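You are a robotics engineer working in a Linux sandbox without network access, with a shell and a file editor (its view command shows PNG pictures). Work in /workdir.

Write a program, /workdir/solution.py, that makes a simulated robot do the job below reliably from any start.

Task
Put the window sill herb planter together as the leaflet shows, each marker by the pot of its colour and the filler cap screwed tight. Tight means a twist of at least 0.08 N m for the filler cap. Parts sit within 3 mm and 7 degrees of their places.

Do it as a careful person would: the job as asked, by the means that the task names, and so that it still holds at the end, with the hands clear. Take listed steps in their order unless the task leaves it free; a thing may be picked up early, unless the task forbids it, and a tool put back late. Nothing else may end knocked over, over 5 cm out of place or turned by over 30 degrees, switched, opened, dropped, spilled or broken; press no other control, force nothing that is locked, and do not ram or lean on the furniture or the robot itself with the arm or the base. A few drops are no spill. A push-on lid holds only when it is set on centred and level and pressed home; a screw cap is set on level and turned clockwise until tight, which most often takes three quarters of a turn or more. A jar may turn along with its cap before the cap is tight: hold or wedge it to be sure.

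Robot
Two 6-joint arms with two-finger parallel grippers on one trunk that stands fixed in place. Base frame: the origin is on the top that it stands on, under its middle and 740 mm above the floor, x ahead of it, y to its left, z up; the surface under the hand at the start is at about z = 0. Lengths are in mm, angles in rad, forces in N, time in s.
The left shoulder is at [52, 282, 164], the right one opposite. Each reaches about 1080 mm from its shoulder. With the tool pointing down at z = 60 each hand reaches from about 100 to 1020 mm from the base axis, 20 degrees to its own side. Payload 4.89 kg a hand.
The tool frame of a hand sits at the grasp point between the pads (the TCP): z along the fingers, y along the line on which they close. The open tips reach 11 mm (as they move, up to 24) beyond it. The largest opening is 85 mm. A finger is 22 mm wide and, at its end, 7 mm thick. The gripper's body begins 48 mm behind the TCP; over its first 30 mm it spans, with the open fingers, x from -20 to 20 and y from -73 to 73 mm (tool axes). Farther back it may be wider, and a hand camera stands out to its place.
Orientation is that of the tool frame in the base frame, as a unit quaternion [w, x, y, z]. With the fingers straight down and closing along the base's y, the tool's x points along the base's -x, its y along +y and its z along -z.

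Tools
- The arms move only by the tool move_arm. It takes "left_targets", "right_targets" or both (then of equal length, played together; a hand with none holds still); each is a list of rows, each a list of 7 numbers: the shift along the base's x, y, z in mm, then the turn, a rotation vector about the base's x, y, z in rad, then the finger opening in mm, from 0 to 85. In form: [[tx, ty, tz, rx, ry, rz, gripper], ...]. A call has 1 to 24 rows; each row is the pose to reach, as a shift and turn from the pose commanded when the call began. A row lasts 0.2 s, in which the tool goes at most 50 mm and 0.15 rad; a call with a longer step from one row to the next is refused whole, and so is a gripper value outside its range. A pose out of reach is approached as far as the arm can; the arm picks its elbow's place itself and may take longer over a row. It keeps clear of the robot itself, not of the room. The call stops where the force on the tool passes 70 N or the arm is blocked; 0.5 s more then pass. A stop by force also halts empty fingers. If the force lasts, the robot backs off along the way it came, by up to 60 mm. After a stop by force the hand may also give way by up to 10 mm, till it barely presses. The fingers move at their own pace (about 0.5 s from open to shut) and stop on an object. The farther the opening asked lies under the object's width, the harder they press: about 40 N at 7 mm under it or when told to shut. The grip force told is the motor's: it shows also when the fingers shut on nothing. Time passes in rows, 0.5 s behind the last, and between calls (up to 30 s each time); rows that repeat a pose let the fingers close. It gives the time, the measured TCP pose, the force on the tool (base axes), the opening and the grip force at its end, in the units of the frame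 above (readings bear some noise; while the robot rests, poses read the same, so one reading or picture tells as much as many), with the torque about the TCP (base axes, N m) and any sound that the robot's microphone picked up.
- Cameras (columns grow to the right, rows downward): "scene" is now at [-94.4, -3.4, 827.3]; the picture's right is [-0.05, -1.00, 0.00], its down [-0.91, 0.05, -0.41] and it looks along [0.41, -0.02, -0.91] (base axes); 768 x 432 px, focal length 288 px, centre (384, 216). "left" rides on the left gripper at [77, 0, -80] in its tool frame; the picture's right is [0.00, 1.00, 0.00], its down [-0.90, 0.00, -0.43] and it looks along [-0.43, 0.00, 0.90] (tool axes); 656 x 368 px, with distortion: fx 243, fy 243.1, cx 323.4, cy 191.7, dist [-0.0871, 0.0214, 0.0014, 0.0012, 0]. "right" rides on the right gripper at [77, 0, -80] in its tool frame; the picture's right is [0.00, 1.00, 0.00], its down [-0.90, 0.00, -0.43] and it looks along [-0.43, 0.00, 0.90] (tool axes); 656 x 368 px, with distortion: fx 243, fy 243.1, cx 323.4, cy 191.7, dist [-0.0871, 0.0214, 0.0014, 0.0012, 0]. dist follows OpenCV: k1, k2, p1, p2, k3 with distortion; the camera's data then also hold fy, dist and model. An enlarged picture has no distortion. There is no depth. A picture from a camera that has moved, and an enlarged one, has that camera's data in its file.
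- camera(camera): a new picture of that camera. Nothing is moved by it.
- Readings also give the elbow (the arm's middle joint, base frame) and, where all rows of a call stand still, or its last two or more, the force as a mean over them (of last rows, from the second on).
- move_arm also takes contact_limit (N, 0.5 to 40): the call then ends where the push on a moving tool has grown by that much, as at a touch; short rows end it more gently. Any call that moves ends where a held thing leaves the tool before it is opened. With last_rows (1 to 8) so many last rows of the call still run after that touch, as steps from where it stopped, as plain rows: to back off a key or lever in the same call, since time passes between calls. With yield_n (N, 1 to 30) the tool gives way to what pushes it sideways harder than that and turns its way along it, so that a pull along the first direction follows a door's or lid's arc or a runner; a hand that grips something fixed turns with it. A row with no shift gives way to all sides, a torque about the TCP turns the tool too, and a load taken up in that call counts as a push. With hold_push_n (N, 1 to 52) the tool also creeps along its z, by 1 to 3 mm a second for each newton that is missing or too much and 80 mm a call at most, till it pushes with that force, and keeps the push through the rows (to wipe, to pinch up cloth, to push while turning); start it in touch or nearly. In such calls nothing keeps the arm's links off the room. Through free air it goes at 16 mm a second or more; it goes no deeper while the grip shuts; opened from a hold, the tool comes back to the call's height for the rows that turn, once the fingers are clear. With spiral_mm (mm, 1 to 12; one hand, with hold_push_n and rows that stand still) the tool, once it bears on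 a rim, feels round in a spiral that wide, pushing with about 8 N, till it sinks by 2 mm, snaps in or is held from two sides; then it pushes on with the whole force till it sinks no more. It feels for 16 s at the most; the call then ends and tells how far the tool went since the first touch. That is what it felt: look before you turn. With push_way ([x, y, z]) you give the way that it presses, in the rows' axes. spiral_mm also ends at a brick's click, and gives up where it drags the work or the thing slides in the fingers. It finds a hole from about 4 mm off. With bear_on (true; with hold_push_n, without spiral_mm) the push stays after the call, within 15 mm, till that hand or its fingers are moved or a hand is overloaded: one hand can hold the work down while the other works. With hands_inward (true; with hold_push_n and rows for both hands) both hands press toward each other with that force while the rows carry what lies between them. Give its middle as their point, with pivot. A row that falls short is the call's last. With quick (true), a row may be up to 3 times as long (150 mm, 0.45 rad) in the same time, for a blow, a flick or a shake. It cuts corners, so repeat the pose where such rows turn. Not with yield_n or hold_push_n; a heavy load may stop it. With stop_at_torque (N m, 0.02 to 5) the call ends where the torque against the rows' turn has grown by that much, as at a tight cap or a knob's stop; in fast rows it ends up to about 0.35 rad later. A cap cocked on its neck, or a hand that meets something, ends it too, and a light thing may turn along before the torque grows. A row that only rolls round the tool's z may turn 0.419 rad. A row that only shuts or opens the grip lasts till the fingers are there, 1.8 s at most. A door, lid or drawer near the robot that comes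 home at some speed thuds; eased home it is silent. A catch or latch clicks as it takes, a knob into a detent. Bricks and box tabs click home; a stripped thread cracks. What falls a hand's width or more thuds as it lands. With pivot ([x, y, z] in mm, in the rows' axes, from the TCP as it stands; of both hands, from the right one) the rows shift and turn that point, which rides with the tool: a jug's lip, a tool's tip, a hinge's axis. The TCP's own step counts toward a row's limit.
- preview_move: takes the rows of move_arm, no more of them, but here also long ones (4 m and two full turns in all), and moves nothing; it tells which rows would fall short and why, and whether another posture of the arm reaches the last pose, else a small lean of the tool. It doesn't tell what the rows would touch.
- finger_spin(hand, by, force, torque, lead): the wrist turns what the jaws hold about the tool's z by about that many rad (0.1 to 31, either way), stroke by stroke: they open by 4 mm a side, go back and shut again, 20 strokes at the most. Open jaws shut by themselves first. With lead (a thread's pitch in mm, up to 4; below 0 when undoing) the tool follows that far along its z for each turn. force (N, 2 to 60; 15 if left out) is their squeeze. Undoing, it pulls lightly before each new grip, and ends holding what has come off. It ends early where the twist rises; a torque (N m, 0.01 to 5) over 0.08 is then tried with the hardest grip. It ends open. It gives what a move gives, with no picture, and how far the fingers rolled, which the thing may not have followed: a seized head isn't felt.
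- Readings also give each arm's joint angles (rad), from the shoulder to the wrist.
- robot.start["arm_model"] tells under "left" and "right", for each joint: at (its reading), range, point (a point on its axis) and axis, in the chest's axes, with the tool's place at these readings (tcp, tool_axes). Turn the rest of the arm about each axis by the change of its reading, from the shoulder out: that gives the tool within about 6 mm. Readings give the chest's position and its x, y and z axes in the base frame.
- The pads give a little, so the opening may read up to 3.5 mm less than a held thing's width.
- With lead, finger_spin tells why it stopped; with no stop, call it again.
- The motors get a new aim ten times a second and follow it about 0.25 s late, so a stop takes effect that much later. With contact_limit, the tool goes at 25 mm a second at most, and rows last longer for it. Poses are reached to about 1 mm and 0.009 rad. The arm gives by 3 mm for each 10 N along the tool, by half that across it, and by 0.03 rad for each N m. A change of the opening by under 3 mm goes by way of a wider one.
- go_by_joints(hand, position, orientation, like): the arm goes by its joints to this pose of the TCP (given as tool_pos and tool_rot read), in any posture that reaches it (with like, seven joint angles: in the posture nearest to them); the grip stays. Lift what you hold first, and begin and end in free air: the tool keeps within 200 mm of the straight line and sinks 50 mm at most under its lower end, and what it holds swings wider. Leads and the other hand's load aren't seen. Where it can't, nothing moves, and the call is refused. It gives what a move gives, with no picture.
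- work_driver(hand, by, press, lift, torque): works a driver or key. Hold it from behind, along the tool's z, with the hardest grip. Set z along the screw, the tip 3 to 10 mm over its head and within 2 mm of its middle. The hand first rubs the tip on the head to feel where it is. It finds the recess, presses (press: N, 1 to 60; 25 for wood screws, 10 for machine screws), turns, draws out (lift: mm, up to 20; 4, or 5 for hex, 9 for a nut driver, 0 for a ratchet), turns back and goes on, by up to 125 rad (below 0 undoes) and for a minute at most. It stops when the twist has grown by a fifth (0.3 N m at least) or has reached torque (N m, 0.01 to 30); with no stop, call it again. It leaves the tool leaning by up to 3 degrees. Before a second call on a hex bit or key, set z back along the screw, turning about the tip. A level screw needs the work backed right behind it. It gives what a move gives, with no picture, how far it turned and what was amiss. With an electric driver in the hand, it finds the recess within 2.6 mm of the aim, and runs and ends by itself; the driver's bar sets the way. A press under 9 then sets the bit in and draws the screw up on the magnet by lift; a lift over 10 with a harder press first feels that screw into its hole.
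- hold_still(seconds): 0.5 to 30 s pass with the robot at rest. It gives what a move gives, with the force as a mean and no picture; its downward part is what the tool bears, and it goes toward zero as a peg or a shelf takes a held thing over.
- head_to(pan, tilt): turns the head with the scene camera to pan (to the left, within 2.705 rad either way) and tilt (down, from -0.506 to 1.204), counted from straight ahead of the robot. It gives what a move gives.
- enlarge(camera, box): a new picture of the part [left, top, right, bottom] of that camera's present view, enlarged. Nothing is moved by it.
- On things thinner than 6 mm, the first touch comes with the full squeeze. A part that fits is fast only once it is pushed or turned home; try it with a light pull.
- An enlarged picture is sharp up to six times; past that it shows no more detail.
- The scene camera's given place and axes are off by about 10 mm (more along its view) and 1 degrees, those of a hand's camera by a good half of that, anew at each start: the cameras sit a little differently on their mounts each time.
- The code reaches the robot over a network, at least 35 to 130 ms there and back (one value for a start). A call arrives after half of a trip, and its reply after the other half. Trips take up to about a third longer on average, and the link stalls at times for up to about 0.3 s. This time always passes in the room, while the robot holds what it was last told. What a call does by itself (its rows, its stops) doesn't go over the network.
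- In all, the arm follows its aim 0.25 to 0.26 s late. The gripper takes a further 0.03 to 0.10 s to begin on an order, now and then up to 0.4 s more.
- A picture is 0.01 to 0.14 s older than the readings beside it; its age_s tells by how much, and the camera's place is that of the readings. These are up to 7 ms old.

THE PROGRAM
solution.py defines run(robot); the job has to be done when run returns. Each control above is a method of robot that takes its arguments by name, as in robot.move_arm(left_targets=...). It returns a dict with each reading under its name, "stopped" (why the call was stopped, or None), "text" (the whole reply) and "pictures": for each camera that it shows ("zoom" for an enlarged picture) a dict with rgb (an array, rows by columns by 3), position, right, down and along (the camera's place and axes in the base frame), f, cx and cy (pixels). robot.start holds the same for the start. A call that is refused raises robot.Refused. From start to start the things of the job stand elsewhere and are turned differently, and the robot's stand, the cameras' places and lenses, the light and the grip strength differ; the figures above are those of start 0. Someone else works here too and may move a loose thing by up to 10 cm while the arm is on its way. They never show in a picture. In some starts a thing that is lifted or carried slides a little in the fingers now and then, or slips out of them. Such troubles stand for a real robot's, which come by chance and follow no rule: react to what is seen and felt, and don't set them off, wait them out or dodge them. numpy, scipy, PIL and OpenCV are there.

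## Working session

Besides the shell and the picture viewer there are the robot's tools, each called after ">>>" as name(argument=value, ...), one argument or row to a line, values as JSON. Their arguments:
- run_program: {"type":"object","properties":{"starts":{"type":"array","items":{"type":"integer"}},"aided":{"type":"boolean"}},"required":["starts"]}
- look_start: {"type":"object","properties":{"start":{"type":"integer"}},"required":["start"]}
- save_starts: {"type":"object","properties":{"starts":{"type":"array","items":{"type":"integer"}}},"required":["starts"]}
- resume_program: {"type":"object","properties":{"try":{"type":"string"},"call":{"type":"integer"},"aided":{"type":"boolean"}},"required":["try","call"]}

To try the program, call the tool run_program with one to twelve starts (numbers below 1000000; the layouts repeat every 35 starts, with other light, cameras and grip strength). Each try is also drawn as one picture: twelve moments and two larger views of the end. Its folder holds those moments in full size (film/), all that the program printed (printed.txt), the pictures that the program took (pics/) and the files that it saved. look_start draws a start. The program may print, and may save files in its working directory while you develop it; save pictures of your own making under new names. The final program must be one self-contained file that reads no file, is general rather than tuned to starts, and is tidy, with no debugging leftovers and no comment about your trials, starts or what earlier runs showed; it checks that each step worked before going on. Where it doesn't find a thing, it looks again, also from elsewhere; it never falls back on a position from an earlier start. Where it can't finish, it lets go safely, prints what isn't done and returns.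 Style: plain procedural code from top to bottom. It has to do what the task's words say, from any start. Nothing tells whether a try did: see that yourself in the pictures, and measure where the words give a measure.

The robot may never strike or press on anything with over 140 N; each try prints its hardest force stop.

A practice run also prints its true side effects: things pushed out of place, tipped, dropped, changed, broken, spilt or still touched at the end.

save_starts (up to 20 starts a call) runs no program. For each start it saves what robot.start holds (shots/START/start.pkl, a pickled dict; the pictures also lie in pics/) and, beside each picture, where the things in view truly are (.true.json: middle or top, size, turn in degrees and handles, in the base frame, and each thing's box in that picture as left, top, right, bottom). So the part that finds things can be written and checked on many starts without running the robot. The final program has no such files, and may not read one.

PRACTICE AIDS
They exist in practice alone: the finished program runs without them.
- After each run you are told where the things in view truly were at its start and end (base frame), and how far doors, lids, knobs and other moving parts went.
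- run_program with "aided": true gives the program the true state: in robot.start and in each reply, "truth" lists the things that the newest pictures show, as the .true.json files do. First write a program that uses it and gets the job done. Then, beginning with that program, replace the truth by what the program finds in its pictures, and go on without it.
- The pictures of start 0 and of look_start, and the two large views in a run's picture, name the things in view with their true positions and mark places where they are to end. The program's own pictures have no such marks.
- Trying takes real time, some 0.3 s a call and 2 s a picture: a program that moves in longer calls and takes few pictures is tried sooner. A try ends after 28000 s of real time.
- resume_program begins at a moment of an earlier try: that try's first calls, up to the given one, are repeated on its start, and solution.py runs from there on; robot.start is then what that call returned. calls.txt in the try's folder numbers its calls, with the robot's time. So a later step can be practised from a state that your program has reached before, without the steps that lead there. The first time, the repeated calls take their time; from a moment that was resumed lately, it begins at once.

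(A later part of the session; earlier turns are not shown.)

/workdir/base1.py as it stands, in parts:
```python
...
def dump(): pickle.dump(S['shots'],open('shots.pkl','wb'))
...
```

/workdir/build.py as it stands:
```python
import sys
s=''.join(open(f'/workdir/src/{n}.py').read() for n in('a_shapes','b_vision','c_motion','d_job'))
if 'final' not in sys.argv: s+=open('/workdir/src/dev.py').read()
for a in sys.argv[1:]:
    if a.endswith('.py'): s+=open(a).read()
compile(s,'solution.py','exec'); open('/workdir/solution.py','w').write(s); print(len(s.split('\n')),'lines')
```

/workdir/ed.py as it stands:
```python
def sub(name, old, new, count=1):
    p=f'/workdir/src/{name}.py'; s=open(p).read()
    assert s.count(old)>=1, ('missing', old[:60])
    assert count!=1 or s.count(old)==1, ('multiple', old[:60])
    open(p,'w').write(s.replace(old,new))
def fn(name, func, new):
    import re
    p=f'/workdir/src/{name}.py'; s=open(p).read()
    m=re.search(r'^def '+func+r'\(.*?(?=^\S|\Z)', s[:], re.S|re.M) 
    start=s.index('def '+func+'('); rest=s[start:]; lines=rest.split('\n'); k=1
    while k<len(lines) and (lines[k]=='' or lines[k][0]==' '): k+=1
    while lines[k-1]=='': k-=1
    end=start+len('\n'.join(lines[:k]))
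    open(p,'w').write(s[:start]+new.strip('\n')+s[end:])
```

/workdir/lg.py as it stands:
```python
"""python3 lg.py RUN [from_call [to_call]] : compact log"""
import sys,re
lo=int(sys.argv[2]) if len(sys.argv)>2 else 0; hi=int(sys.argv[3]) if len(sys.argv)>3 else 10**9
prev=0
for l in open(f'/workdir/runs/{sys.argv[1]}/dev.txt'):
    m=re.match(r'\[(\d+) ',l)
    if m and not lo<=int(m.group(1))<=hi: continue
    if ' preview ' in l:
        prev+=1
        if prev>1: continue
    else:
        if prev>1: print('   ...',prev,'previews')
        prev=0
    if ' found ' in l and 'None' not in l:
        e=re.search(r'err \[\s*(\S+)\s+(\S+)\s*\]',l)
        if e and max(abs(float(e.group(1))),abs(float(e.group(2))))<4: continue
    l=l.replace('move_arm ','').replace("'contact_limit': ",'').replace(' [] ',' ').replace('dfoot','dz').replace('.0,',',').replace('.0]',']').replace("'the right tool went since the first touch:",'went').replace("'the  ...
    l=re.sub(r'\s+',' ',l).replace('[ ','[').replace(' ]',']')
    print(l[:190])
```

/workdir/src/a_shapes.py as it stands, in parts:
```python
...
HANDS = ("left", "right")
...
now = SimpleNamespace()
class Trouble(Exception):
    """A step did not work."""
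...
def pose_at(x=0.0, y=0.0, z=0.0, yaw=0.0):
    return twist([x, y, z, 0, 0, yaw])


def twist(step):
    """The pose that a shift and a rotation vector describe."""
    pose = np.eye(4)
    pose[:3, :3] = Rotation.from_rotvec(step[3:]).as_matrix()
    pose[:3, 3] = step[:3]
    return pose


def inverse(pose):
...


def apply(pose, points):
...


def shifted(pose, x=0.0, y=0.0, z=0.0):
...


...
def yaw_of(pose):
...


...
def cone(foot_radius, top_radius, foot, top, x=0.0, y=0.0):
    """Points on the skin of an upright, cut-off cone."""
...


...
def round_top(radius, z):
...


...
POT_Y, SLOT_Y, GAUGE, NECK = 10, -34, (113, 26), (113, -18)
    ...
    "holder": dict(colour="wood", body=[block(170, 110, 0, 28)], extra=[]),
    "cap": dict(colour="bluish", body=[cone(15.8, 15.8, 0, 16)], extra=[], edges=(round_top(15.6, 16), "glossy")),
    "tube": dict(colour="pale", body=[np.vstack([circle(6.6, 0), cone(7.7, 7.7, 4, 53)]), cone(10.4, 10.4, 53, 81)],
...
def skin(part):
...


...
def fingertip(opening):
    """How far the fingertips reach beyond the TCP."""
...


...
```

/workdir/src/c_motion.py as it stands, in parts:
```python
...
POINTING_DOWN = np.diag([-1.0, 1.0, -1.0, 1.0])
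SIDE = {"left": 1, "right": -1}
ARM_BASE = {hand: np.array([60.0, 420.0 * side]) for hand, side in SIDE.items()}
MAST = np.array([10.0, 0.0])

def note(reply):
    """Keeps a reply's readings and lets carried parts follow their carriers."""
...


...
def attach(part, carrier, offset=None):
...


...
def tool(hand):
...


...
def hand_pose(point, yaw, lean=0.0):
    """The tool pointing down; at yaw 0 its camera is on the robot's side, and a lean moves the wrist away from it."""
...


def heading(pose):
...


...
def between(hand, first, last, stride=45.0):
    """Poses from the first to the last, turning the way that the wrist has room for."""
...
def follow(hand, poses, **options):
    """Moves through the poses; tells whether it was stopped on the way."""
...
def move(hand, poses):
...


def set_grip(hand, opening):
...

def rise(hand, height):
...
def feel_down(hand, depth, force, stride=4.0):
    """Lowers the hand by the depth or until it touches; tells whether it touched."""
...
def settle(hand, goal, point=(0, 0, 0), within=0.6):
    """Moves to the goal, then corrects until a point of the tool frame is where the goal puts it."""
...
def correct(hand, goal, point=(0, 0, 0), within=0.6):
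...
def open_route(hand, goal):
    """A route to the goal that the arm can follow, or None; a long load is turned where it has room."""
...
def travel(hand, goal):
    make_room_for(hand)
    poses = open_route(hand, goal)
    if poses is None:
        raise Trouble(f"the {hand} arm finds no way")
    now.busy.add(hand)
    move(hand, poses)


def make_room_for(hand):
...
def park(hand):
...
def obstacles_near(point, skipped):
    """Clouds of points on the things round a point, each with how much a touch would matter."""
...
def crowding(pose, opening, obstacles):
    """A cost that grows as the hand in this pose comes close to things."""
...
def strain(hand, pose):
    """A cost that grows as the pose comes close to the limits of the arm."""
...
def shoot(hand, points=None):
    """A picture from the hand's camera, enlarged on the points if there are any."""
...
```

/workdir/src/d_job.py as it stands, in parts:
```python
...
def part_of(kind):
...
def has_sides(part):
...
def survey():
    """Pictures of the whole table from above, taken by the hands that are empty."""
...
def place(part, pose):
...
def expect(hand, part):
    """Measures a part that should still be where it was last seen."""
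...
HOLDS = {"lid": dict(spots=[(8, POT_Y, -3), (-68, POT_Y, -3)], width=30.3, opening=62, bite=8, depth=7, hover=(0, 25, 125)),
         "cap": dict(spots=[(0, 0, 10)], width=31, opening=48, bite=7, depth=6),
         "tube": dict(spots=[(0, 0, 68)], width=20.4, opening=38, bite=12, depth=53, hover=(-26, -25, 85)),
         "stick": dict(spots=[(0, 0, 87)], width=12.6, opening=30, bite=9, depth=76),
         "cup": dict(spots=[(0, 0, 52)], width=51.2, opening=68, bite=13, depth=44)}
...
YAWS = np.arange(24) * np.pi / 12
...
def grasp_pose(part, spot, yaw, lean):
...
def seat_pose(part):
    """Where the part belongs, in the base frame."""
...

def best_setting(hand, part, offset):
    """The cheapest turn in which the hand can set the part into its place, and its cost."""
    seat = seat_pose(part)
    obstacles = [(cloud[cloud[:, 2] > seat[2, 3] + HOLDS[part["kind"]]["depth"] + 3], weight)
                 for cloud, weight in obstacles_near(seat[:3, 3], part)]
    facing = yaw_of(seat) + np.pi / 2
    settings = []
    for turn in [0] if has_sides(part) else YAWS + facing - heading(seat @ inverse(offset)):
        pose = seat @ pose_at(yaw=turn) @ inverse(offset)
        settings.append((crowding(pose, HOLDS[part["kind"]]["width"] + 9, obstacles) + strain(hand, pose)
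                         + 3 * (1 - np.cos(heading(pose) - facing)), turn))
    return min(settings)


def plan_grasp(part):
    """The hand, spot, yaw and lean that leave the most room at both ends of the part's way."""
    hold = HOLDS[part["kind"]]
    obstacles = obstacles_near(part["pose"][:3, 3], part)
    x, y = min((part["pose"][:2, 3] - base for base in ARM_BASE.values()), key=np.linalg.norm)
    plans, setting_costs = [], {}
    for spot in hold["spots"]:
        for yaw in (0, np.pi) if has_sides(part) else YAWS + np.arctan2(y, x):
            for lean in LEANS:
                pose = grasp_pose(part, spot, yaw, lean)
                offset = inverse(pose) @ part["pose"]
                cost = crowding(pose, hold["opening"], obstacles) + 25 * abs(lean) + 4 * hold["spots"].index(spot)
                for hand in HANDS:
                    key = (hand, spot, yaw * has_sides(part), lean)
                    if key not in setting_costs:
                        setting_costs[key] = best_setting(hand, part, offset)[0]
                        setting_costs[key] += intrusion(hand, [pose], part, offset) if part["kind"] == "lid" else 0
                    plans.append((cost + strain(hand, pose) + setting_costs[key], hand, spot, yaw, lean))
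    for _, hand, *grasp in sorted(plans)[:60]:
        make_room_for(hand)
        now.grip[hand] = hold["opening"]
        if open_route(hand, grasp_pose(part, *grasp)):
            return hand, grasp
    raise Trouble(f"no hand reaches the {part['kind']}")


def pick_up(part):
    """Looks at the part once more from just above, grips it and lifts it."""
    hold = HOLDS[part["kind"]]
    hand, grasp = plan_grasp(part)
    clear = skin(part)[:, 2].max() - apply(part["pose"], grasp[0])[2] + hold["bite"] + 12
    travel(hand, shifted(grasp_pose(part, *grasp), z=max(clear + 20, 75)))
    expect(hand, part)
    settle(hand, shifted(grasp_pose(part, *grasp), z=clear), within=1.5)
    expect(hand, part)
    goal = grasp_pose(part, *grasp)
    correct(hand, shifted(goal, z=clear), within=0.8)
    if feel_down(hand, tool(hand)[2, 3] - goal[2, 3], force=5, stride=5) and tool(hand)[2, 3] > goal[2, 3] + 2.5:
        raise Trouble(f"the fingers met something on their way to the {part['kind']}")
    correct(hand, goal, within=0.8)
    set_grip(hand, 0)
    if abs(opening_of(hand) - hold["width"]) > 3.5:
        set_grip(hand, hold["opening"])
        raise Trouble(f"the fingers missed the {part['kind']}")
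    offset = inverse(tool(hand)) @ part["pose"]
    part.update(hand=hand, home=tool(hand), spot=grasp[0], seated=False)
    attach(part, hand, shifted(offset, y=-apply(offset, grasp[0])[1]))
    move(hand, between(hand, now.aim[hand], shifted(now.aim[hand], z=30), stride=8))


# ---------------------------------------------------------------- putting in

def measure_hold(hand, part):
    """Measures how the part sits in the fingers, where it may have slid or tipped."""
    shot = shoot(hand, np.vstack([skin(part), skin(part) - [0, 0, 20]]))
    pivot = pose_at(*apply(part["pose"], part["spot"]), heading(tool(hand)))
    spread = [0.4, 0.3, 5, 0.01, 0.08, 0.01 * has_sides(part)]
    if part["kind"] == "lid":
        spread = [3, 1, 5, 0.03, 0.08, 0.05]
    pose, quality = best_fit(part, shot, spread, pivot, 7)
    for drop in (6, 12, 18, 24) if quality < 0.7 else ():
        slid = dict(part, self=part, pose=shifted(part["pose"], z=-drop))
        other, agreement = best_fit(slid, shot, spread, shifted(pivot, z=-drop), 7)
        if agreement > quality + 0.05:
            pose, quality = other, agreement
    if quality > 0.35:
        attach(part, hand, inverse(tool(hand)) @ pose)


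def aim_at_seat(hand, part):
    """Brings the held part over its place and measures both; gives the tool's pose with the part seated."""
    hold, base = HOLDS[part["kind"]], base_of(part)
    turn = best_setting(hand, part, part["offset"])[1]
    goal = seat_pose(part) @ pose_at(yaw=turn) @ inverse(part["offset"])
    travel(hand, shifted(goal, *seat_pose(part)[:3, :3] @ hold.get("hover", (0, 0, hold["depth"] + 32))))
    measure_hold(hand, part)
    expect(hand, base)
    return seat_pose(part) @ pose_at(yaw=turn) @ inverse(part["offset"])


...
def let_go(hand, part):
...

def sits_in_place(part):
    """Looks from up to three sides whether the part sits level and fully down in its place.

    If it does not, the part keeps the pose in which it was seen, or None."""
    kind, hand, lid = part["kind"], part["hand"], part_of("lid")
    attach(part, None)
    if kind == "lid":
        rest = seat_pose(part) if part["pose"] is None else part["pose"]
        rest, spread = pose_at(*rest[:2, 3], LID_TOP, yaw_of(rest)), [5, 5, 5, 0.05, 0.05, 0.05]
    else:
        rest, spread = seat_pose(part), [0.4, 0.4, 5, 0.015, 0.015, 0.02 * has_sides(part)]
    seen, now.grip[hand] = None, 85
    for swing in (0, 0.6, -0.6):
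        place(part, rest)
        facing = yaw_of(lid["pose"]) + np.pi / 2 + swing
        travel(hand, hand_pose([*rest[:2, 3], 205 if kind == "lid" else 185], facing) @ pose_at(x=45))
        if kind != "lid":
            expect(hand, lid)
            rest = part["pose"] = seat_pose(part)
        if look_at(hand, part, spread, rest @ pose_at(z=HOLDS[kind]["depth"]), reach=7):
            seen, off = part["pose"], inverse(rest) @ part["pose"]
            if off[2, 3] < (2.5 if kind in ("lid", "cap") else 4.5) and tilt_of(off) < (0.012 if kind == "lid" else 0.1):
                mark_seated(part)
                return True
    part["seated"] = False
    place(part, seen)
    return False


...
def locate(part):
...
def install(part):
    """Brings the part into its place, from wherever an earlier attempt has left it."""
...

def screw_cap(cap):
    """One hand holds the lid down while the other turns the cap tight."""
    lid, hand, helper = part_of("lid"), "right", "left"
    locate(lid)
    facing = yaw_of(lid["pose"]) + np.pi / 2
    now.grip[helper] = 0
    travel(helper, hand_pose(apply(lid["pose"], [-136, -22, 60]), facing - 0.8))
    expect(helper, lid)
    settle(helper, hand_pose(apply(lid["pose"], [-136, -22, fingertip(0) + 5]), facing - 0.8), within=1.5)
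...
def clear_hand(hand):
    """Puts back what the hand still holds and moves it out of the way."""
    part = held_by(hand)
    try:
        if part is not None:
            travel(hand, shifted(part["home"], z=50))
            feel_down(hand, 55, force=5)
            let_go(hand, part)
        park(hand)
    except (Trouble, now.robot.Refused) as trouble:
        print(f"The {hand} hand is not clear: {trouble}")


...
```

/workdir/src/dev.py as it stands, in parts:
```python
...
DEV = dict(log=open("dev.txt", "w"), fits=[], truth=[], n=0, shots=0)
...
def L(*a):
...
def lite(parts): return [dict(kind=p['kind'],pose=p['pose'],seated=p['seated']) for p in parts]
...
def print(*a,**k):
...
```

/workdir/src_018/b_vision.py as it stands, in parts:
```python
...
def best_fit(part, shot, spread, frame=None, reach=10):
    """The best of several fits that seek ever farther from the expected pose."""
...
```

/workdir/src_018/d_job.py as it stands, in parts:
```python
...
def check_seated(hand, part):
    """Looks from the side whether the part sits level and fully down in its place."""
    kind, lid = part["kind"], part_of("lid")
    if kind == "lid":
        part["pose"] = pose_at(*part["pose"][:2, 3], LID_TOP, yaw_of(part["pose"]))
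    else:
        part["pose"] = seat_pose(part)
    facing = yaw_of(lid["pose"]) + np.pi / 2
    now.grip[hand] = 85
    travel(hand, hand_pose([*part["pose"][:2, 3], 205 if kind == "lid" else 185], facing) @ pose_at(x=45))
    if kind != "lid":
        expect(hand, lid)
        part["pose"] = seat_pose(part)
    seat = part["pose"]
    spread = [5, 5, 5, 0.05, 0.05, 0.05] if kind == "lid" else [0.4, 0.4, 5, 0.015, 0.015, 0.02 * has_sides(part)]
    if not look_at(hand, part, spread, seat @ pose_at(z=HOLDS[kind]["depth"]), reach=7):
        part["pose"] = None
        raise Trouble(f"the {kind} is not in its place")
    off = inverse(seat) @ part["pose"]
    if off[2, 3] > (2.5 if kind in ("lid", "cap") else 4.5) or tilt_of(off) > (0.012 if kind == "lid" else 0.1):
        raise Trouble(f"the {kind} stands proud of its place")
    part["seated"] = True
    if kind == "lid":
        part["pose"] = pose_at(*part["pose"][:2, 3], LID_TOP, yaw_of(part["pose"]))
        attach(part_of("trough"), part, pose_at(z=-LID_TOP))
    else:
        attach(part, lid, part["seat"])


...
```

View /workdir/v/m.png

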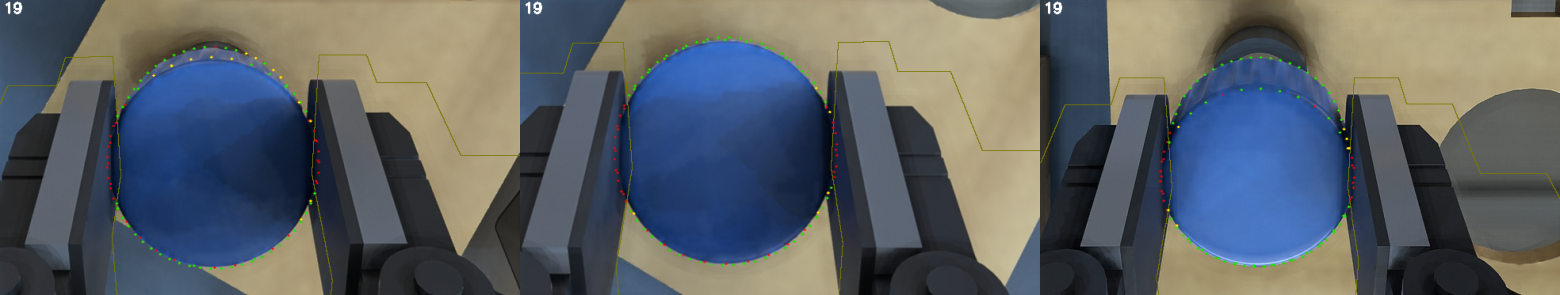

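```bash
cd /workdir; cat > p2.py <<'EOF'
from ed import *
C,D='c_motion','d_job'
sub('a_shapes','body=[cone(15.8, 15.8, 0, 16)], extra=[], edges=(round_top(15.6, 16), "glossy")','body=[cone(15.9, 15.9, 0, 16)], extra=[], edges=(round_top(15.8, 16), "glossy")')
fn(D,'measure_hold','''def measure_hold(hand, part):
    """Measures how the part sits in the fingers, where it may have slid down or tipped."""
    shot = shoot(hand, np.vstack([skin(part), skin(part) - [0, 0, 20]]))
    pivot = pose_at(*apply(part["pose"], part["spot"]), heading(tool(hand)))
    spread = [0.4, 0.3, 5, 0.01, 0.08, 0.01 * has_sides(part)]
    slips = [(-drop, 0, 0) for drop in (6, 12, 18, 24)] + [(-3, 0, tip) for tip in (-0.2, 0.2, -0.4, 0.4)]
    if part["kind"] == "lid":
        spread = [3, 1, 5, 0.05, 0.08, 0.05]
        slips += [(-2, sag, 0) for sag in (-0.12, 0.12, -0.24, 0.24, -0.36, 0.36)]
    pose, quality = best_fit(part, shot, spread, pivot, 7)
    if (pose @ inverse(part["pose"]) @ pivot)[2, 3] > pivot[2, 3] + 1.5:
        pose, quality = best_fit(part, shot, np.multiply(spread, [1, 1, 0.04, 1, 1, 1]), pivot, 7)
    for slip in slips if quality < 0.7 else ():
        frame = pivot @ twist([0, 0, *slip, 0])
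        slid = dict(part, self=part, pose=frame @ inverse(pivot) @ part["pose"])
        other, agreement = best_fit(slid, shot, spread, frame, 7)
        if agreement > quality + 0.05:
            pose, quality = other, agreement
    if quality > 0.35:
        attach(part, hand, inverse(tool(hand)) @ pose)''')
fn(D,'best_setting','''def settings(hand, part, offset):
    """The turns in which the hand may set the part into its place, with their costs, cheapest first."""
    seat = seat_pose(part)
    rim = seat[2, 3] + HOLDS[part["kind"]]["depth"] + 3
    obstacles = [(cloud[(cloud[:, 2] > rim) | (np.linalg.norm(cloud[:, :2] - seat[:2, 3], axis=1) > 65)], weight)
                 for cloud, weight in obstacles_near(seat[:3, 3], part)]
    facing = yaw_of(seat) + np.pi / 2
    ranked = []
    for turn in [0] if has_sides(part) else YAWS + facing - heading(seat @ inverse(offset)):
        pose = seat @ pose_at(yaw=turn) @ inverse(offset)
        ranked.append((crowding(pose, HOLDS[part["kind"]]["width"] + 9, obstacles) + strain(hand, pose)
                       + 3 * (1 - np.cos(heading(pose) - facing)), turn))
    return sorted(ranked)


def open_setting(hand, part, offset):
    """The cheapest turn in which the arm can bring the part down into its place, or None."""
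    for _, turn in settings(hand, part, offset)[:8]:
        if open_route(hand, shifted(seat_pose(part) @ pose_at(yaw=turn) @ inverse(offset), z=5)):
            return turn
    return None''')
sub(D,"setting_costs[key] = best_setting(hand, part, offset)[0]","setting_costs[key] = settings(hand, part, offset)[0][0]")
sub(D,'''4 * hold["spots"].index(spot)''','''80 * hold["spots"].index(spot)''')
sub(D,'''        if open_route(hand, grasp_pose(part, *grasp)):
            return hand, grasp''','''        pose = grasp_pose(part, *grasp)
        if open_route(hand, pose) and open_setting(hand, part, inverse(pose) @ part["pose"]) is not None:
            return hand, grasp''')
sub(D,'''    turn = best_setting(hand, part, part["offset"])[1]
''','''    make_room_for(hand)
    turn = open_setting(hand, part, part["offset"])
    if turn is None:
        put_back(hand, part)
        raise Trouble(f"the {hand} hand does not reach the place of the {part['kind']}")
''')
sub(D,'''    move(hand, between(hand, now.aim[hand], shifted(now.aim[hand], z=30), stride=8))
''','''    move(hand, between(hand, now.aim[hand], shifted(now.aim[hand], z=30), stride=8))
    if part["kind"] == "lid":
        measure_hold(hand, part)
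''')
sub(D,'''def sits_in_place(part):''','''def put_back(hand, part):
    travel(hand, shifted(part["home"], z=50))
    feel_down(hand, 55, force=5)
    let_go(hand, part)


def sits_in_place(part):''')
sub(D,'''            travel(hand, shifted(part["home"], z=50))
            feel_down(hand, 55, force=5)
            let_go(hand, part)
        park(hand)''','''            put_back(hand, part)
        park(hand)''')
sub(D,'''    kind, hand, lid = part["kind"], part["hand"], part_of("lid")
    attach(part, None)''','''    kind, lid = part["kind"], part_of("lid")
    attach(part, None)''')
sub(D,'''    seen, now.grip[hand] = None, 85
    for swing in (0, 0.6, -0.6):
        place(part, rest)
        facing = yaw_of(lid["pose"]) + np.pi / 2 + swing
        travel(hand, hand_pose([*rest[:2, 3], 205 if kind == "lid" else 185], facing) @ pose_at(x=45))
''','''    seen = None
    for swing in (0, 0.6, -0.6):
        place(part, rest)
        view = hand_pose([*rest[:2, 3], 205 if kind == "lid" else 185], yaw_of(lid["pose"]) + np.pi / 2 + swing)
        hand = bring_camera(part["hand"], view @ pose_at(x=45))
        if hand is None:
            continue
''')
sub(D,'''def sits_in_place(part):''','''def bring_camera(first_choice, view):
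    """Brings a hand to the pose; gives that hand, or None if neither reaches it."""
    for hand in (first_choice, OTHER[first_choice]):
        make_room_for(hand)
        now.grip[hand] = 85
        if open_route(hand, view):
            travel(hand, view)
            return hand
    return None


def sits_in_place(part):''')
sub(C,'''SIDE = {"left": 1, "right": -1}
''','''SIDE = {"left": 1, "right": -1}
OTHER = {"left": "right", "right": "left"}
''')
fn(D,'screw_cap','''# ---------------------------------------------------------------- screwing the cap

HOLD_DOWN_SPOT = (-136, -22)
CAP_SPOT = (0, 0, 9)


def plan_screwing(cap):
    """Brings one hand over the lid's far end; gives it, its yaw and the yaw in which the other reaches the cap."""
    lid = part_of("lid")
    facing = yaw_of(lid["pose"]) + np.pi / 2
    plans = []
    for helper in HANDS:
        for helper_yaw in (facing - 0.8, facing + np.pi + 0.8):
            for yaw in (facing, facing + np.pi):
                over = hand_pose(apply(lid["pose"], [*HOLD_DOWN_SPOT, 60]), helper_yaw)
                grasp = grasp_pose(cap, CAP_SPOT, yaw, 0)
                crossed = SIDE[helper] * (grasp[1, 3] - over[1, 3])
                plans.append((strain(helper, over) + strain(OTHER[helper], grasp) + crossed / 10, helper, helper_yaw, yaw))
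    for _, helper, helper_yaw, yaw in sorted(plans):
        now.grip[helper], now.grip[OTHER[helper]] = 0, 46
        make_room_for(helper)
        over = hand_pose(apply(lid["pose"], [*HOLD_DOWN_SPOT, 60]), helper_yaw)
        if open_route(helper, shifted(over, z=-35)):
            travel(helper, over)
            if open_route(OTHER[helper], grasp_pose(cap, CAP_SPOT, yaw, 0)):
                return helper, helper_yaw, yaw
    raise Trouble("the hands do not reach the cap and the lid together")


def hold_lid_down(hand, yaw):
    lid = part_of("lid")
    expect(hand, lid)
    settle(hand, hand_pose(apply(lid["pose"], [*HOLD_DOWN_SPOT, fingertip(0) + 5]), yaw), within=1.5)
    if not feel_down(hand, 10, force=3, stride=2):
        raise Trouble("the lid was not felt")
    follow(hand, [now.aim[hand]] * 4, hold_push_n=12, bear_on=True)


def turn_cap(hand, cap, yaw):
    """Turns the cap until the twist says that it is tight; tells whether it came to that."""
    travel(hand, shifted(grasp_pose(cap, CAP_SPOT, yaw, 0), z=70))
    expect(hand, part_of("lid"))
    goal = grasp_pose(cap, CAP_SPOT, yaw, 0)
    settle(hand, shifted(goal, z=22), within=0.8)
    feel_down(hand, tool(hand)[2, 3] - goal[2, 3], force=5)
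    correct(hand, goal)
    for _ in range(4):
        reply = note(now.robot.finger_spin(hand=hand, by=9, force=20, torque=0.15, lead=3))
        now.aim[hand] = tool(hand)
        if reply["stopped"]:
            break
    set_grip(hand, 48)
    rise(hand, 70)
    return "torque" in (reply["stopped"] or "")


def screw_cap(cap):
    """One hand holds the lid down while the other turns the cap tight."""
    locate(part_of("lid"))
    helper, helper_yaw, yaw = plan_screwing(cap)
    hold_lid_down(helper, helper_yaw)
    now.busy.discard(helper)
    try:
        tight = turn_cap(OTHER[helper], cap, yaw)
    finally:
        now.busy.add(helper)
        rise(helper, 60)
    cap.update(hand=OTHER[helper], seat=pose_at(*NECK, 0))
    if not sits_in_place(cap) or not tight:
        raise Trouble("the cap did not come tight")''')
EOF
python3 p2.py
cat > x3.py <<'EOF'

def leaflet_steps0(): pass
_ls=leaflet_steps
def drop_test(part):
    rng=np.random.default_rng(int(now.robot.start['left_tool_pos'][0]*10))
    install(part)
    P={p['kind']:p for p in now.parts}
    mode=rng.integers(0,2)
    for k,kind in enumerate(('cap','cup','sage pot','stick','tube','chives marker','basil pot')):
        p=P[kind]
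        try:
            if p['pose'] is None: continue
            pick_up(p); hand=p['hand']
            if (k+mode)%2: rise(hand,45)
            else:
                g=shifted(seat_pose(p)@inverse(p['offset']),z=90)
                r=open_route(hand,g); n=int(len(r)*rng.uniform(.45,.9)); move(hand,r[:n])
            L('DROP',kind,p['pose'][:3,3])
            attach(p,None); p['pose']=None; set_grip(hand,85); rise(hand,40)
        except Trouble as t: L('SAY',t)
    L('SURVEY',len(DEV['pics']))
    shots=survey()
    pickle.dump(dict(ids=[s['id'] for s in shots],parts=lite(now.parts)),open('drop.pkl','wb'))
    for t in {(t['name'],tuple(t['centre'])):t for s in shots for t in DEV['pics'][s['id']]['truth']}.values():
        if t['name'].endswith(('cup','pot','cap','stick','tube','marker')): L('TRUE',t['name'],t['centre'],t['tilt'])
def leaflet_steps():
    s=_ls(); return [(drop_test,s[0][1])]
EOF
python3 build.py x3.py
```

```text
1447 lines
```

>>> run_program(
  starts=[16,3,4,8],
  aided=true,
)

```text
start 16: the program ran to its end; ended at 337 s after 290 calls; force stops 0; side effects: none; picture: runs/021_start16/film.png
truly, at the start (base frame, mm): planter trough middle [249.0, -97.0, 33.0], turned 1.0 degrees; planter lid middle [142.0, 198.0, 13.0], turned 101.0 degrees; wick cup middle [530.0, 265.0, 30.0], turned 158.0 degrees; basil pot middle [390.0, 425.0, 51.0], turned 23.0 degrees; basil marker middle [354.0, -283.0, 30.0], turned -80.0 degrees; wick cup middle [370.0, 308.0, 30.0], turned 20.0 degrees; sage pot middle [460.0, 110.0, 51.0], turned -58.0 degrees; sage marker middle [363.0, -337.0, 30.0], turned -80.0 degrees; wick cup middle [333.0, 84.0, 30.0], turned -40.0 degrees; chives pot middle [361.0, 184.0, 54.0],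 turned -47.0 degrees; chives marker middle [345.0, -228.0, 30.0], turned -80.0 degrees; gauge tube middle [407.0, -238.0, 49.0], turned -80.0 degrees; float stick middle [419.0, -307.0, 56.0], turned -80.0 degrees; filler cap middle [228.0, -212.0, 8.0], turned 113.0 degrees; leaflet middle [628.0, -21.0, 133.0], turned -91.0 degrees; door panel middle [296.0, 497.0, 74.0], turned -90.0 degrees
truly, at the end (base frame, mm): planter trough middle [241.0, -96.0, 33.0], turned 3.0 degrees; planter lid middle [240.0, -95.0, 72.0], turned 3.0 degrees; wick cup middle [530.0, 265.0, 30.0], turned 158.0 degrees; basil pot middle [386.0, 478.0, 23.0], turned 87.0 degrees; basil marker middle [354.0, -283.0, 30.0], turned -80.0 degrees; wick cup middle [172.0, 138.0, 23.0], turned 29.0 degrees; sage pot middle [476.0, 209.0, 23.0], turned -11.0 degrees; sage marker middle [363.0, -337.0, 30.0], turned -80.0 degrees; wick cup middle [333.0, 84.0, 30.0], turned -40.0 degrees; chives pot middle [361.0, 184.0, 54.0], turned -47.0 degrees; chives marker middle [323.0, -154.0, 17.0], turned -21.0 degrees; gauge tube middle [406.0, -238.0, 49.0], turned -95.0 degrees; float stick middle [395.0, -155.0, 6.0], turned 139.0 degrees; filler cap middle [225.0, -208.0, 8.0], turned 106.0 degrees; door panel middle [297.0, 497.0, 74.0], turned -90.0 degrees; name plate middle [221.0, 497.0, 33.0], turned -90.0 degrees
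lid: the lid left the fingers
The planter is put together.

start 3: the program ran to its end; ended at 294 s after 250 calls; force stops 0; side effects: none; picture: runs/021_start3/film.png
truly, at the start (base frame, mm): planter trough middle [391.0, 35.0, 33.0], turned -91.0 degrees; planter lid middle [207.0, 85.0, 13.0], turned 86.0 degrees; wick cup middle [95.0, 238.0, 30.0], turned -98.0 degrees; basil pot middle [517.0, 460.0, 51.0], turned 88.0 degrees; basil marker middle [400.0, -285.0, 30.0], turned -80.0 degrees; wick cup middle [194.0, 320.0, 30.0], turned -95.0 degrees; sage pot middle [405.0, 259.0, 51.0], turned 109.0 degrees; sage marker middle [410.0, -339.0, 30.0], turned -80.0 degrees; wick cup middle [391.0, 420.0, 30.0], turned -159.0 degrees; chives pot middle [395.0, 330.0, 54.0], turned -85.0 degrees; chives marker middle [390.0, -231.0, 30.0], turned -80.0 degrees; gauge tube middle [453.0, -240.0, 49.0], turned -80.0 degrees; float stick middle [465.0, -309.0, 56.0], turned -80.0 degrees; filler cap middle [135.0, -151.0, 8.0], turned -169.0 degrees; leaflet middle [588.0, 125.0, 133.0], turned -94.0 degrees; door panel middle [296.0, 547.0, 74.0], turned -90.0 degrees
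truly, at the end (base frame, mm): planter trough middle [391.0, 35.0, 33.0], turned -91.0 degrees; planter lid middle [391.0, 34.0, 72.0], turned -91.0 degrees; wick cup middle [95.0, 238.0, 30.0], turned -98.0 degrees; basil pot middle [517.0, 461.0, 51.0], turned 89.0 degrees; basil marker middle [400.0, -285.0, 30.0], turned -80.0 degrees; wick cup middle [244.0, 290.0, 23.0], turned -139.0 degrees; sage pot middle [402.0, 258.0, 51.0], turned 101.0 degrees; sage marker middle [410.0, -339.0, 30.0], turned -80.0 degrees; wick cup middle [391.0, 420.0, 30.0], turned -159.0 degrees; chives pot middle [395.0, 330.0, 54.0], turned -85.0 degrees; chives marker middle [337.0, -166.0, 2.0], turned 43.0 degrees; gauge tube middle [454.0, -240.0, 49.0], turned -78.0 degrees; float stick middle [442.0, -141.0, 6.0], turned -24.0 degrees; filler cap middle [134.0, -152.0, 8.0], turned -178.0 degrees; door panel middle [296.0, 547.0, 74.0], turned -90.0 degrees; name plate middle [221.0, 547.0, 33.0], turned -90.0 degrees
lid: the lid is no longer where it was seen
The planter is put together.

start 4: the program ran to its end; ended at 236 s after 197 calls; force stops 0; side effects: none; picture: runs/021_start4/film.png
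truly, at the start (base frame, mm): planter trough middle [403.0, -9.0, 33.0], turned -92.0 degrees; planter lid middle [231.0, -1.0, 13.0], turned 89.0 degrees; wick cup middle [435.0, 428.0, 30.0], turned -89.0 degrees; basil pot middle [392.0, 355.0, 51.0], turned -158.0 degrees; basil marker middle [387.0, -298.0, 30.0], turned -104.0 degrees; wick cup middle [214.0, 205.0, 30.0], turned 109.0 degrees; sage pot middle [350.0, 210.0, 51.0], turned -11.0 degrees; sage marker middle [373.0, -351.0, 30.0], turned -104.0 degrees; wick cup middle [449.0, 270.0, 30.0], turned 135.0 degrees; chives pot middle [284.0, 302.0, 54.0], turned -64.0 degrees; chives marker middle [401.0, -245.0, 30.0], turned -104.0 degrees; gauge tube middle [454.0, -279.0, 49.0], turned -104.0 degrees; float stick middle [436.0, -347.0, 56.0], turned -104.0 degrees; filler cap middle [263.0, -199.0, 8.0], turned -23.0 degrees; leaflet middle [631.0, -47.0, 133.0], turned -90.0 degrees; door panel middle [296.0, 497.0, 74.0], turned -90.0 degrees
truly, at the end (base frame, mm): planter trough middle [403.0, -9.0, 33.0], turned -92.0 degrees; planter lid middle [403.0, -9.0, 72.0], turned -92.0 degrees; wick cup middle [435.0, 428.0, 30.0], turned -89.0 degrees; basil pot middle [407.0, 204.0, 51.0], turned 144.0 degrees; basil marker middle [387.0, -298.0, 30.0], turned -104.0 degrees; wick cup middle [155.0, 154.0, 23.0], turned 127.0 degrees; sage pot middle [420.0, 92.0, 89.0], turned -130.0 degrees; sage marker middle [373.0, -351.0, 30.0], turned -104.0 degrees; wick cup middle [449.0, 270.0, 30.0], turned 135.0 degrees; chives pot middle [284.0, 302.0, 54.0], turned -64.0 degrees; chives marker middle [400.0, -245.0, 30.0], turned -108.0 degrees; gauge tube middle [482.0, -176.0, 9.0],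 turned -85.0 degrees; float stick middle [416.0, -309.0, 33.0], turned -151.0 degrees; filler cap middle [323.0, -163.0, 8.0], turned -56.0 degrees; door panel middle [296.0, 497.0, 74.0], turned -90.0 degrees; name plate middle [221.0, 497.0, 33.0], turned -90.0 degrees
The planter is put together.

start 8: the program ran to its end; ended at 217 s after 193 calls; force stops 0; side effects: none; picture: runs/021_start8/film.png
truly, at the start (base frame, mm): planter trough middle [388.0, -13.0, 33.0], turned -89.0 degrees; planter lid middle [200.0, -118.0, 13.0], turned -66.0 degrees; wick cup middle [193.0, 151.0, 30.0], turned -95.0 degrees; basil pot middle [385.0, 412.0, 51.0], turned -129.0 degrees; basil marker middle [390.0, -334.0, 30.0], turned -96.0 degrees; wick cup middle [277.0, 158.0, 30.0], turned -8.0 degrees; sage pot middle [357.0, 188.0, 51.0], turned 9.0 degrees; sage marker middle [384.0, -389.0, 30.0], turned -96.0 degrees; chives pot middle [474.0, 293.0, 54.0], turned 48.0 degrees; chives marker middle [396.0, -279.0, 30.0], turned -96.0 degrees; gauge tube middle [454.0, -306.0, 49.0], turned -96.0 degrees; float stick middle [446.0, -375.0, 56.0], turned -96.0 degrees; filler cap middle [283.0, -315.0, 8.0], turned -28.0 degrees; leaflet middle [594.0, 2.0, 133.0], turned -95.0 degrees; door panel middle [296.0, 497.0, 74.0], turned -90.0 degrees; leaflet middle [505.0, 722.0, 133.0], turned -90.0 degrees
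truly, at the end (base frame, mm): planter trough middle [388.0, -13.0, 33.0], turned -89.0 degrees; planter lid middle [388.0, -12.0, 72.0], turned -89.0 degrees; wick cup middle [193.0, 151.0, 30.0], turned -95.0 degrees; basil pot middle [435.0, 279.0, 22.0], turned 171.0 degrees; basil marker middle [390.0, -334.0, 30.0], turned -96.0 degrees; wick cup middle [277.0, 158.0, 30.0], turned -8.0 degrees; sage pot middle [311.0, 247.0, 23.0], turned 34.0 degrees; sage marker middle [384.0, -389.0, 30.0], turned -96.0 degrees; wick cup middle [149.0, 306.0, 30.0], turned 27.0 degrees; chives pot middle [474.0, 293.0, 54.0], turned 47.0 degrees; chives marker middle [389.0, -106.0, 74.0], turned -104.0 degrees; gauge tube middle [454.0, -306.0, 49.0], turned -113.0 degrees; float stick middle [422.0, -208.0, 19.0], turned -70.0 degrees; filler cap middle [295.0, -346.0, 8.0], turned -30.0 degrees; door panel middle [297.0, 497.0, 74.0], turned -90.0 degrees; name plate middle [221.0, 497.0, 33.0], turned -90.0 degrees
The planter is put together.
```

```bash
cd /workdir; python3 lg.py 021_start16 29 100 | grep -v "found [cbsht]" | cut -c1-220 | head -32; for s in 16 3 4 8; do echo == $s; grep -h "DROP\|TRUE" runs/021_start$s/dev.txt | cut -d']' -f2- | tr '\n' ';' | sed 's/\.0//g; s/TRUE //g; s/  */ /g'; echo; done; python3 lg.py 021_start3 29 45 | grep -v found | cut -c1-200
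```

```text
[29 54s] mount right 0.7 [-1.8 0.4 -0.2] [-7. 4.4 4.4] lid [143.4 199.1] 101.09 
[30 68s] preview l [-218. -266.7 -314.3 -0. -0. -2.9 62.] left hand would fall short: row 24 (row 24: the arm would meet the robot's body; short by 23.0 mm and 0.0 rad; no clear posture reac
   ... 18 previews
[30 68s] plan lid [143.4 197.4 13.] left (8, 10, -3) yaw 0 lean -0.26 
[33 75s] look l lid OK [0.79] moved [-0.3 0.3 0.] err [1.1 -0.3] dz -0.0 dyaw 0.5 tilt 0.0/0 true [142, 198, 13] # 12 
[35 76s] look l lid OK [0.83] moved [0.3 0.1 0.] err [1.4 -0.3] dz -0.0 dyaw 0.5 tilt 0.0/0 true [142, 198, 13] # 13 
[37 77s] l {5} [136.7 203.7 27.8] w 62.5 F [0.1, -0.8, 0.5] 
[40 82s] hold lid [0.79] w 31.5 moved [1.5 -0. 0.5] err [1.4 -0.4] dz 1.1 dyaw 0.4 tilt 3.1/3 true [143, 197, 41] # 14 
[40 82s] gripped 31.5 40.9 
[41 82s] l {} [135.8 203.7 140.4] w 0.0 F [0.1, -0.6, -0.3] ['stopped in row 4 (left hand): the held thing left the tool; the commanded pose is now the measured one'] 
[41 84s] SAY lid: the lid left the fingers 
[41 84s] INSTALL lid 
[44 92s] look l lid FAIL [0.39] moved [0.1 -2.8 -6.2] err [107.6 -285.4] dz 51.8 dyaw -92.4 tilt 0.5/0 true [141, 187, 13] # 15 
[44 92s] preview l [25.3 8.1 0. -0. -0. -5.7 85.] left hand would fall short: row 24 (row 24: joint 6 at its end (1 is at the shoulder); short by 1.0 mm and 0.07 rad; another posture of the 
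   ... 3 previews
[47 101s] look r lid FAIL [0.36] moved [-0.2 -3.2 -0.7] err [107.3 -285.9] dz 56.4 dyaw -92.9 tilt 1.4/0 true [141, 187, 13] # 16 
[50 110s] look l lid FAIL [0.37] moved [0.3 -3.1 -6.5] err [107.8 -285.6] dz 50.5 dyaw -92.2 tilt 1.6/0 true [141, 187, 13] # 17 
[65 139s] preview l [-199. 66.2 -354.3 0. 0. -0.7 62.] left hand would fall short: row 13 (row 13: the arm would meet the robot's body; short by 19.0 mm and 0.0 rad; no clear posture reaches
   ... 6 previews
[65 139s] plan lid [141.4 188.8 13.] left (8, 10, -3) yaw 0 lean -0.26 
[67 151s] look l lid OK [0.86] moved [0.9 -2.5 -0.] err [1.3 -0.8] dz -0.0 dyaw 0.6 tilt 0.0/0 true [141, 187, 13] # 24 
[69 152s] look l lid OK [0.76] moved [-0.8 -0.4 -0.] err [0.6 -1.1] dz -0.0 dyaw 0.5 tilt 0.0/0 true [141, 187, 13] # 25 
[70 152s] l {5} [135.9 193.7 28.6] w 61.8 F [0, 0, 1.1] 
[73 157s] hold lid [0.81] w 31.5 moved [1.7 -0.2 0.5] err [1.5 -0.5] dz 1.1 dyaw -0.1 tilt 2.5/3 true [141, 186, 41] # 26 
[73 157s] gripped 31.5 42.6 
[77 169s] hold lid [0.26, 0.19, 0.18, 0.2, 0.18, 0.24, 0.15, 0.17, 0.13, 0.05, 0.94, 0.12, 0.94, 0.07, 0.43] w 29.6 moved [1.6 -0.8 -1.8] err [-0.1 -2.3] dz 1.5 dyaw 0.4 tilt 11.0/11 true [2
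[78 169s] look l trough OK [0.98] moved [-1.7 -3.1 -0.] err [0.4 -3.9] dz -0.0 dyaw -0.1 tilt 0.0/0 true [249, -97, 33] # 28 
[78 169s] goal [252.1 -93.2 90.1] yaw 92 
[80 171s] l {4} [252.4 -94.2 99.9] w 29.6 F [0.1, 0.2, -2.4] 
[82 174s] l {4} [252.8 -92.5 96.1] w 29.6 F [0.1, 1.5, 1] TOUCH 
[83 175s] l {9} [252.2 -92.2 94.7] w 29.6 F [-0.7, -0.3, -1.2] TOUCH 
[84 176s] l {spiral} [242.5 -89.3 90.9] w 29.6 F [6.7, -5.9, 8.4] [went [-9.8, 3, 0.7]'] 
== 16
 DROP cap [ 228.7 -212. 74.8]; DROP cup [219.9 51.7 134.3]; DROP sage pot [458.9 108.8 76.6]; DROP stick [ 388.7 -196.8 134.5]; DROP tube [ 406.6 -238.6 83. ]; DROP chives marker [ 324.7 -193. 143.1]; DROP basil pot [388. 422.4 73.4]; wick cup [530, 265, 30] 0; basil pot [386, 478, 23] 81; basil marker [354, -283, 30] 0; wick cup [172, 138, 23] 81; sage pot [476, 209, 23] 89; sage marker [363, -337, 30] 0; wick cup [333, 84, 30] 0; chives pot [361, 184, 54] 0; chives marker [323, -154, 17] 90; gauge tube [406, -238, 49] 0; float stick [395, -155, 6] 88; filler cap [225, -208, 8] 0;
== 3
 DROP cap [ 135.1 -152.1 74.5]; DROP cup [298.2 230.7 134.1]; DROP sage pot [401.9 258.5 75.8]; DROP stick [ 438.9 -193.6 137.8]; DROP tube [ 455.6 -239.8 83.1]; DROP chives marker [ 383.4 -184.9 143.5]; DROP basil pot [516.9 461.2 76.2]; wick cup [95, 238, 30] 0; basil pot [517, 461, 51] 0; basil marker [400, -285, 30] 0; wick cup [244, 290, 23] 81; sage pot [402, 258, 51] 0; sage marker [410, -339, 30] 0; wick cup [391, 420, 30] 0; chives pot [395, 330, 54] 0; chives marker [337, -166, 2] 90; gauge tube [454, -240, 49] 0; float stick [442, -141, 6] 88; filler cap [134, -152, 8] 0;
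== 4
 DROP cap [ 323.9 -159.5 168.2]; DROP cup [214.5 204. 75.5]; DROP sage pot [375.9 131.2 136.3]; DROP stick [ 435.9 -347.5 83.1]; DROP tube [ 433.3 -161.8 135.1]; DROP basil pot [406.2 204.5 135.8]; wick cup [435, 428, 30] 0; basil pot [407, 204, 51] 0; basil marker [387, -298, 30] 0; wick cup [155, 154, 23] 81; sage pot [420, 92, 89] 89; sage marker [373, -351, 30] 0; wick cup [449, 270, 30] 0; chives pot [284, 302, 54] 0; chives marker [400, -245, 30] 0; gauge tube [482, -176, 9] 88; float stick [416, -309, 33] 88; filler cap [323, -163, 8] 0;
== 8
 DROP cap [ 280.4 -316.1 75.8]; DROP sage pot [357.3 188.5 75.4]; DROP stick [ 418.1 -167.9 135.6]; DROP tube [ 451.6 -305.9 82.2]; DROP chives marker [ 360.4 -105.1 144.1]; DROP basil pot [384.9 413.4 74. ]; wick cup [193, 151, 30] 0; basil pot [435, 279, 22] 81; basil marker [390, -334, 30] 0; wick cup [277, 158, 30] 0; sage pot [311, 247, 23] 81; sage marker [384, -389, 30] 0; chives pot [474, 293, 54] 0; chives marker [389, -106, 74] 90; gauge tube [454, -306, 49] 0; float stick [422, -208, 19] 71; filler cap [295, -346, 8] 180; wick cup [149, 306, 30] 0;
[29 52s] mount right 0.96 [-3.4 -2.9 -15.2] [-7.8 -4.3 4.2] lid [208.1 85.8] 86.22 
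[30 66s] plan lid [208. 85.3 13.] left (8, 10, -3) yaw 0 lean 0 
[33 72s] look l lid OK [0.96] moved [-0.4 -0.4 0.] err [0.6 -0.1] dz -0.0 dyaw 0.2 tilt 0.0/0 true [207, 85, 13] # 12 
[36 74s] look l lid FAIL [0.01] moved [-1.1 0.3 -0.] err [-38.5 -35.8] dz -0.0 dyaw -2.8 tilt 0.0/0 true [245, 121, 13] # 13 
[36 74s] SAY lid: the lid is no longer where it was seen 
[36 74s] INSTALL lid 
```

```bash
cd /workdir; cat > t24.py <<'EOF'
import sys,pickle,time
exec(''.join(open(f'/workdir/src/{n}.py').read() for n in('a_shapes','b_vision','c_motion','d_job')))
np.set_printoptions(suppress=True,linewidth=200,precision=1)
def load(run):
    d=pickle.load(open(f'runs/{run}/dev.pkl','rb')); dr=pickle.load(open(f'runs/{run}/drop.pkl','rb'))
    now.gain,now.mount,now.calibrated=d['gain'],d['mount'],set(HANDS); now.parts=[]
    shots=[]
    for i in dr['ids']:
        s=dict(d['pics'][i]); s['rgb']=(cv2.imdecode(s['png'],1)*now.gain[s['hand']]).astype(np.float32); shots.append(s)
    leaflet_steps()
    for p,q in zip(now.parts,dr['parts']):
        p.update(pose=q['pose'],seated=q['seated'])
        if q['pose'] is None: p.update(carrier=None,hand='left')
    truth=list({(t['name'],tuple(t['centre'])):t for s in shots for t in s['truth']}.values())
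    return shots,truth
if __name__=='__main__':
    ims=[]
    for run,k in (('021_start4',1),('021_start8',1),('021_start16',1),('021_start16',4)):
        shots,truth=load(run); ims.append(np.clip(shots[k]['rgb'][...,::-1],0,255).astype(np.uint8)); print(ims[-1].shape)
    cv2.imwrite('v/m.png',np.vstack([np.hstack(ims[:2]),np.hstack(ims[2:])]))
EOF
python3 t24.py
```

```text
(373, 656, 3)
(373, 656, 3)
(373, 656, 3)
(373, 656, 3)
```

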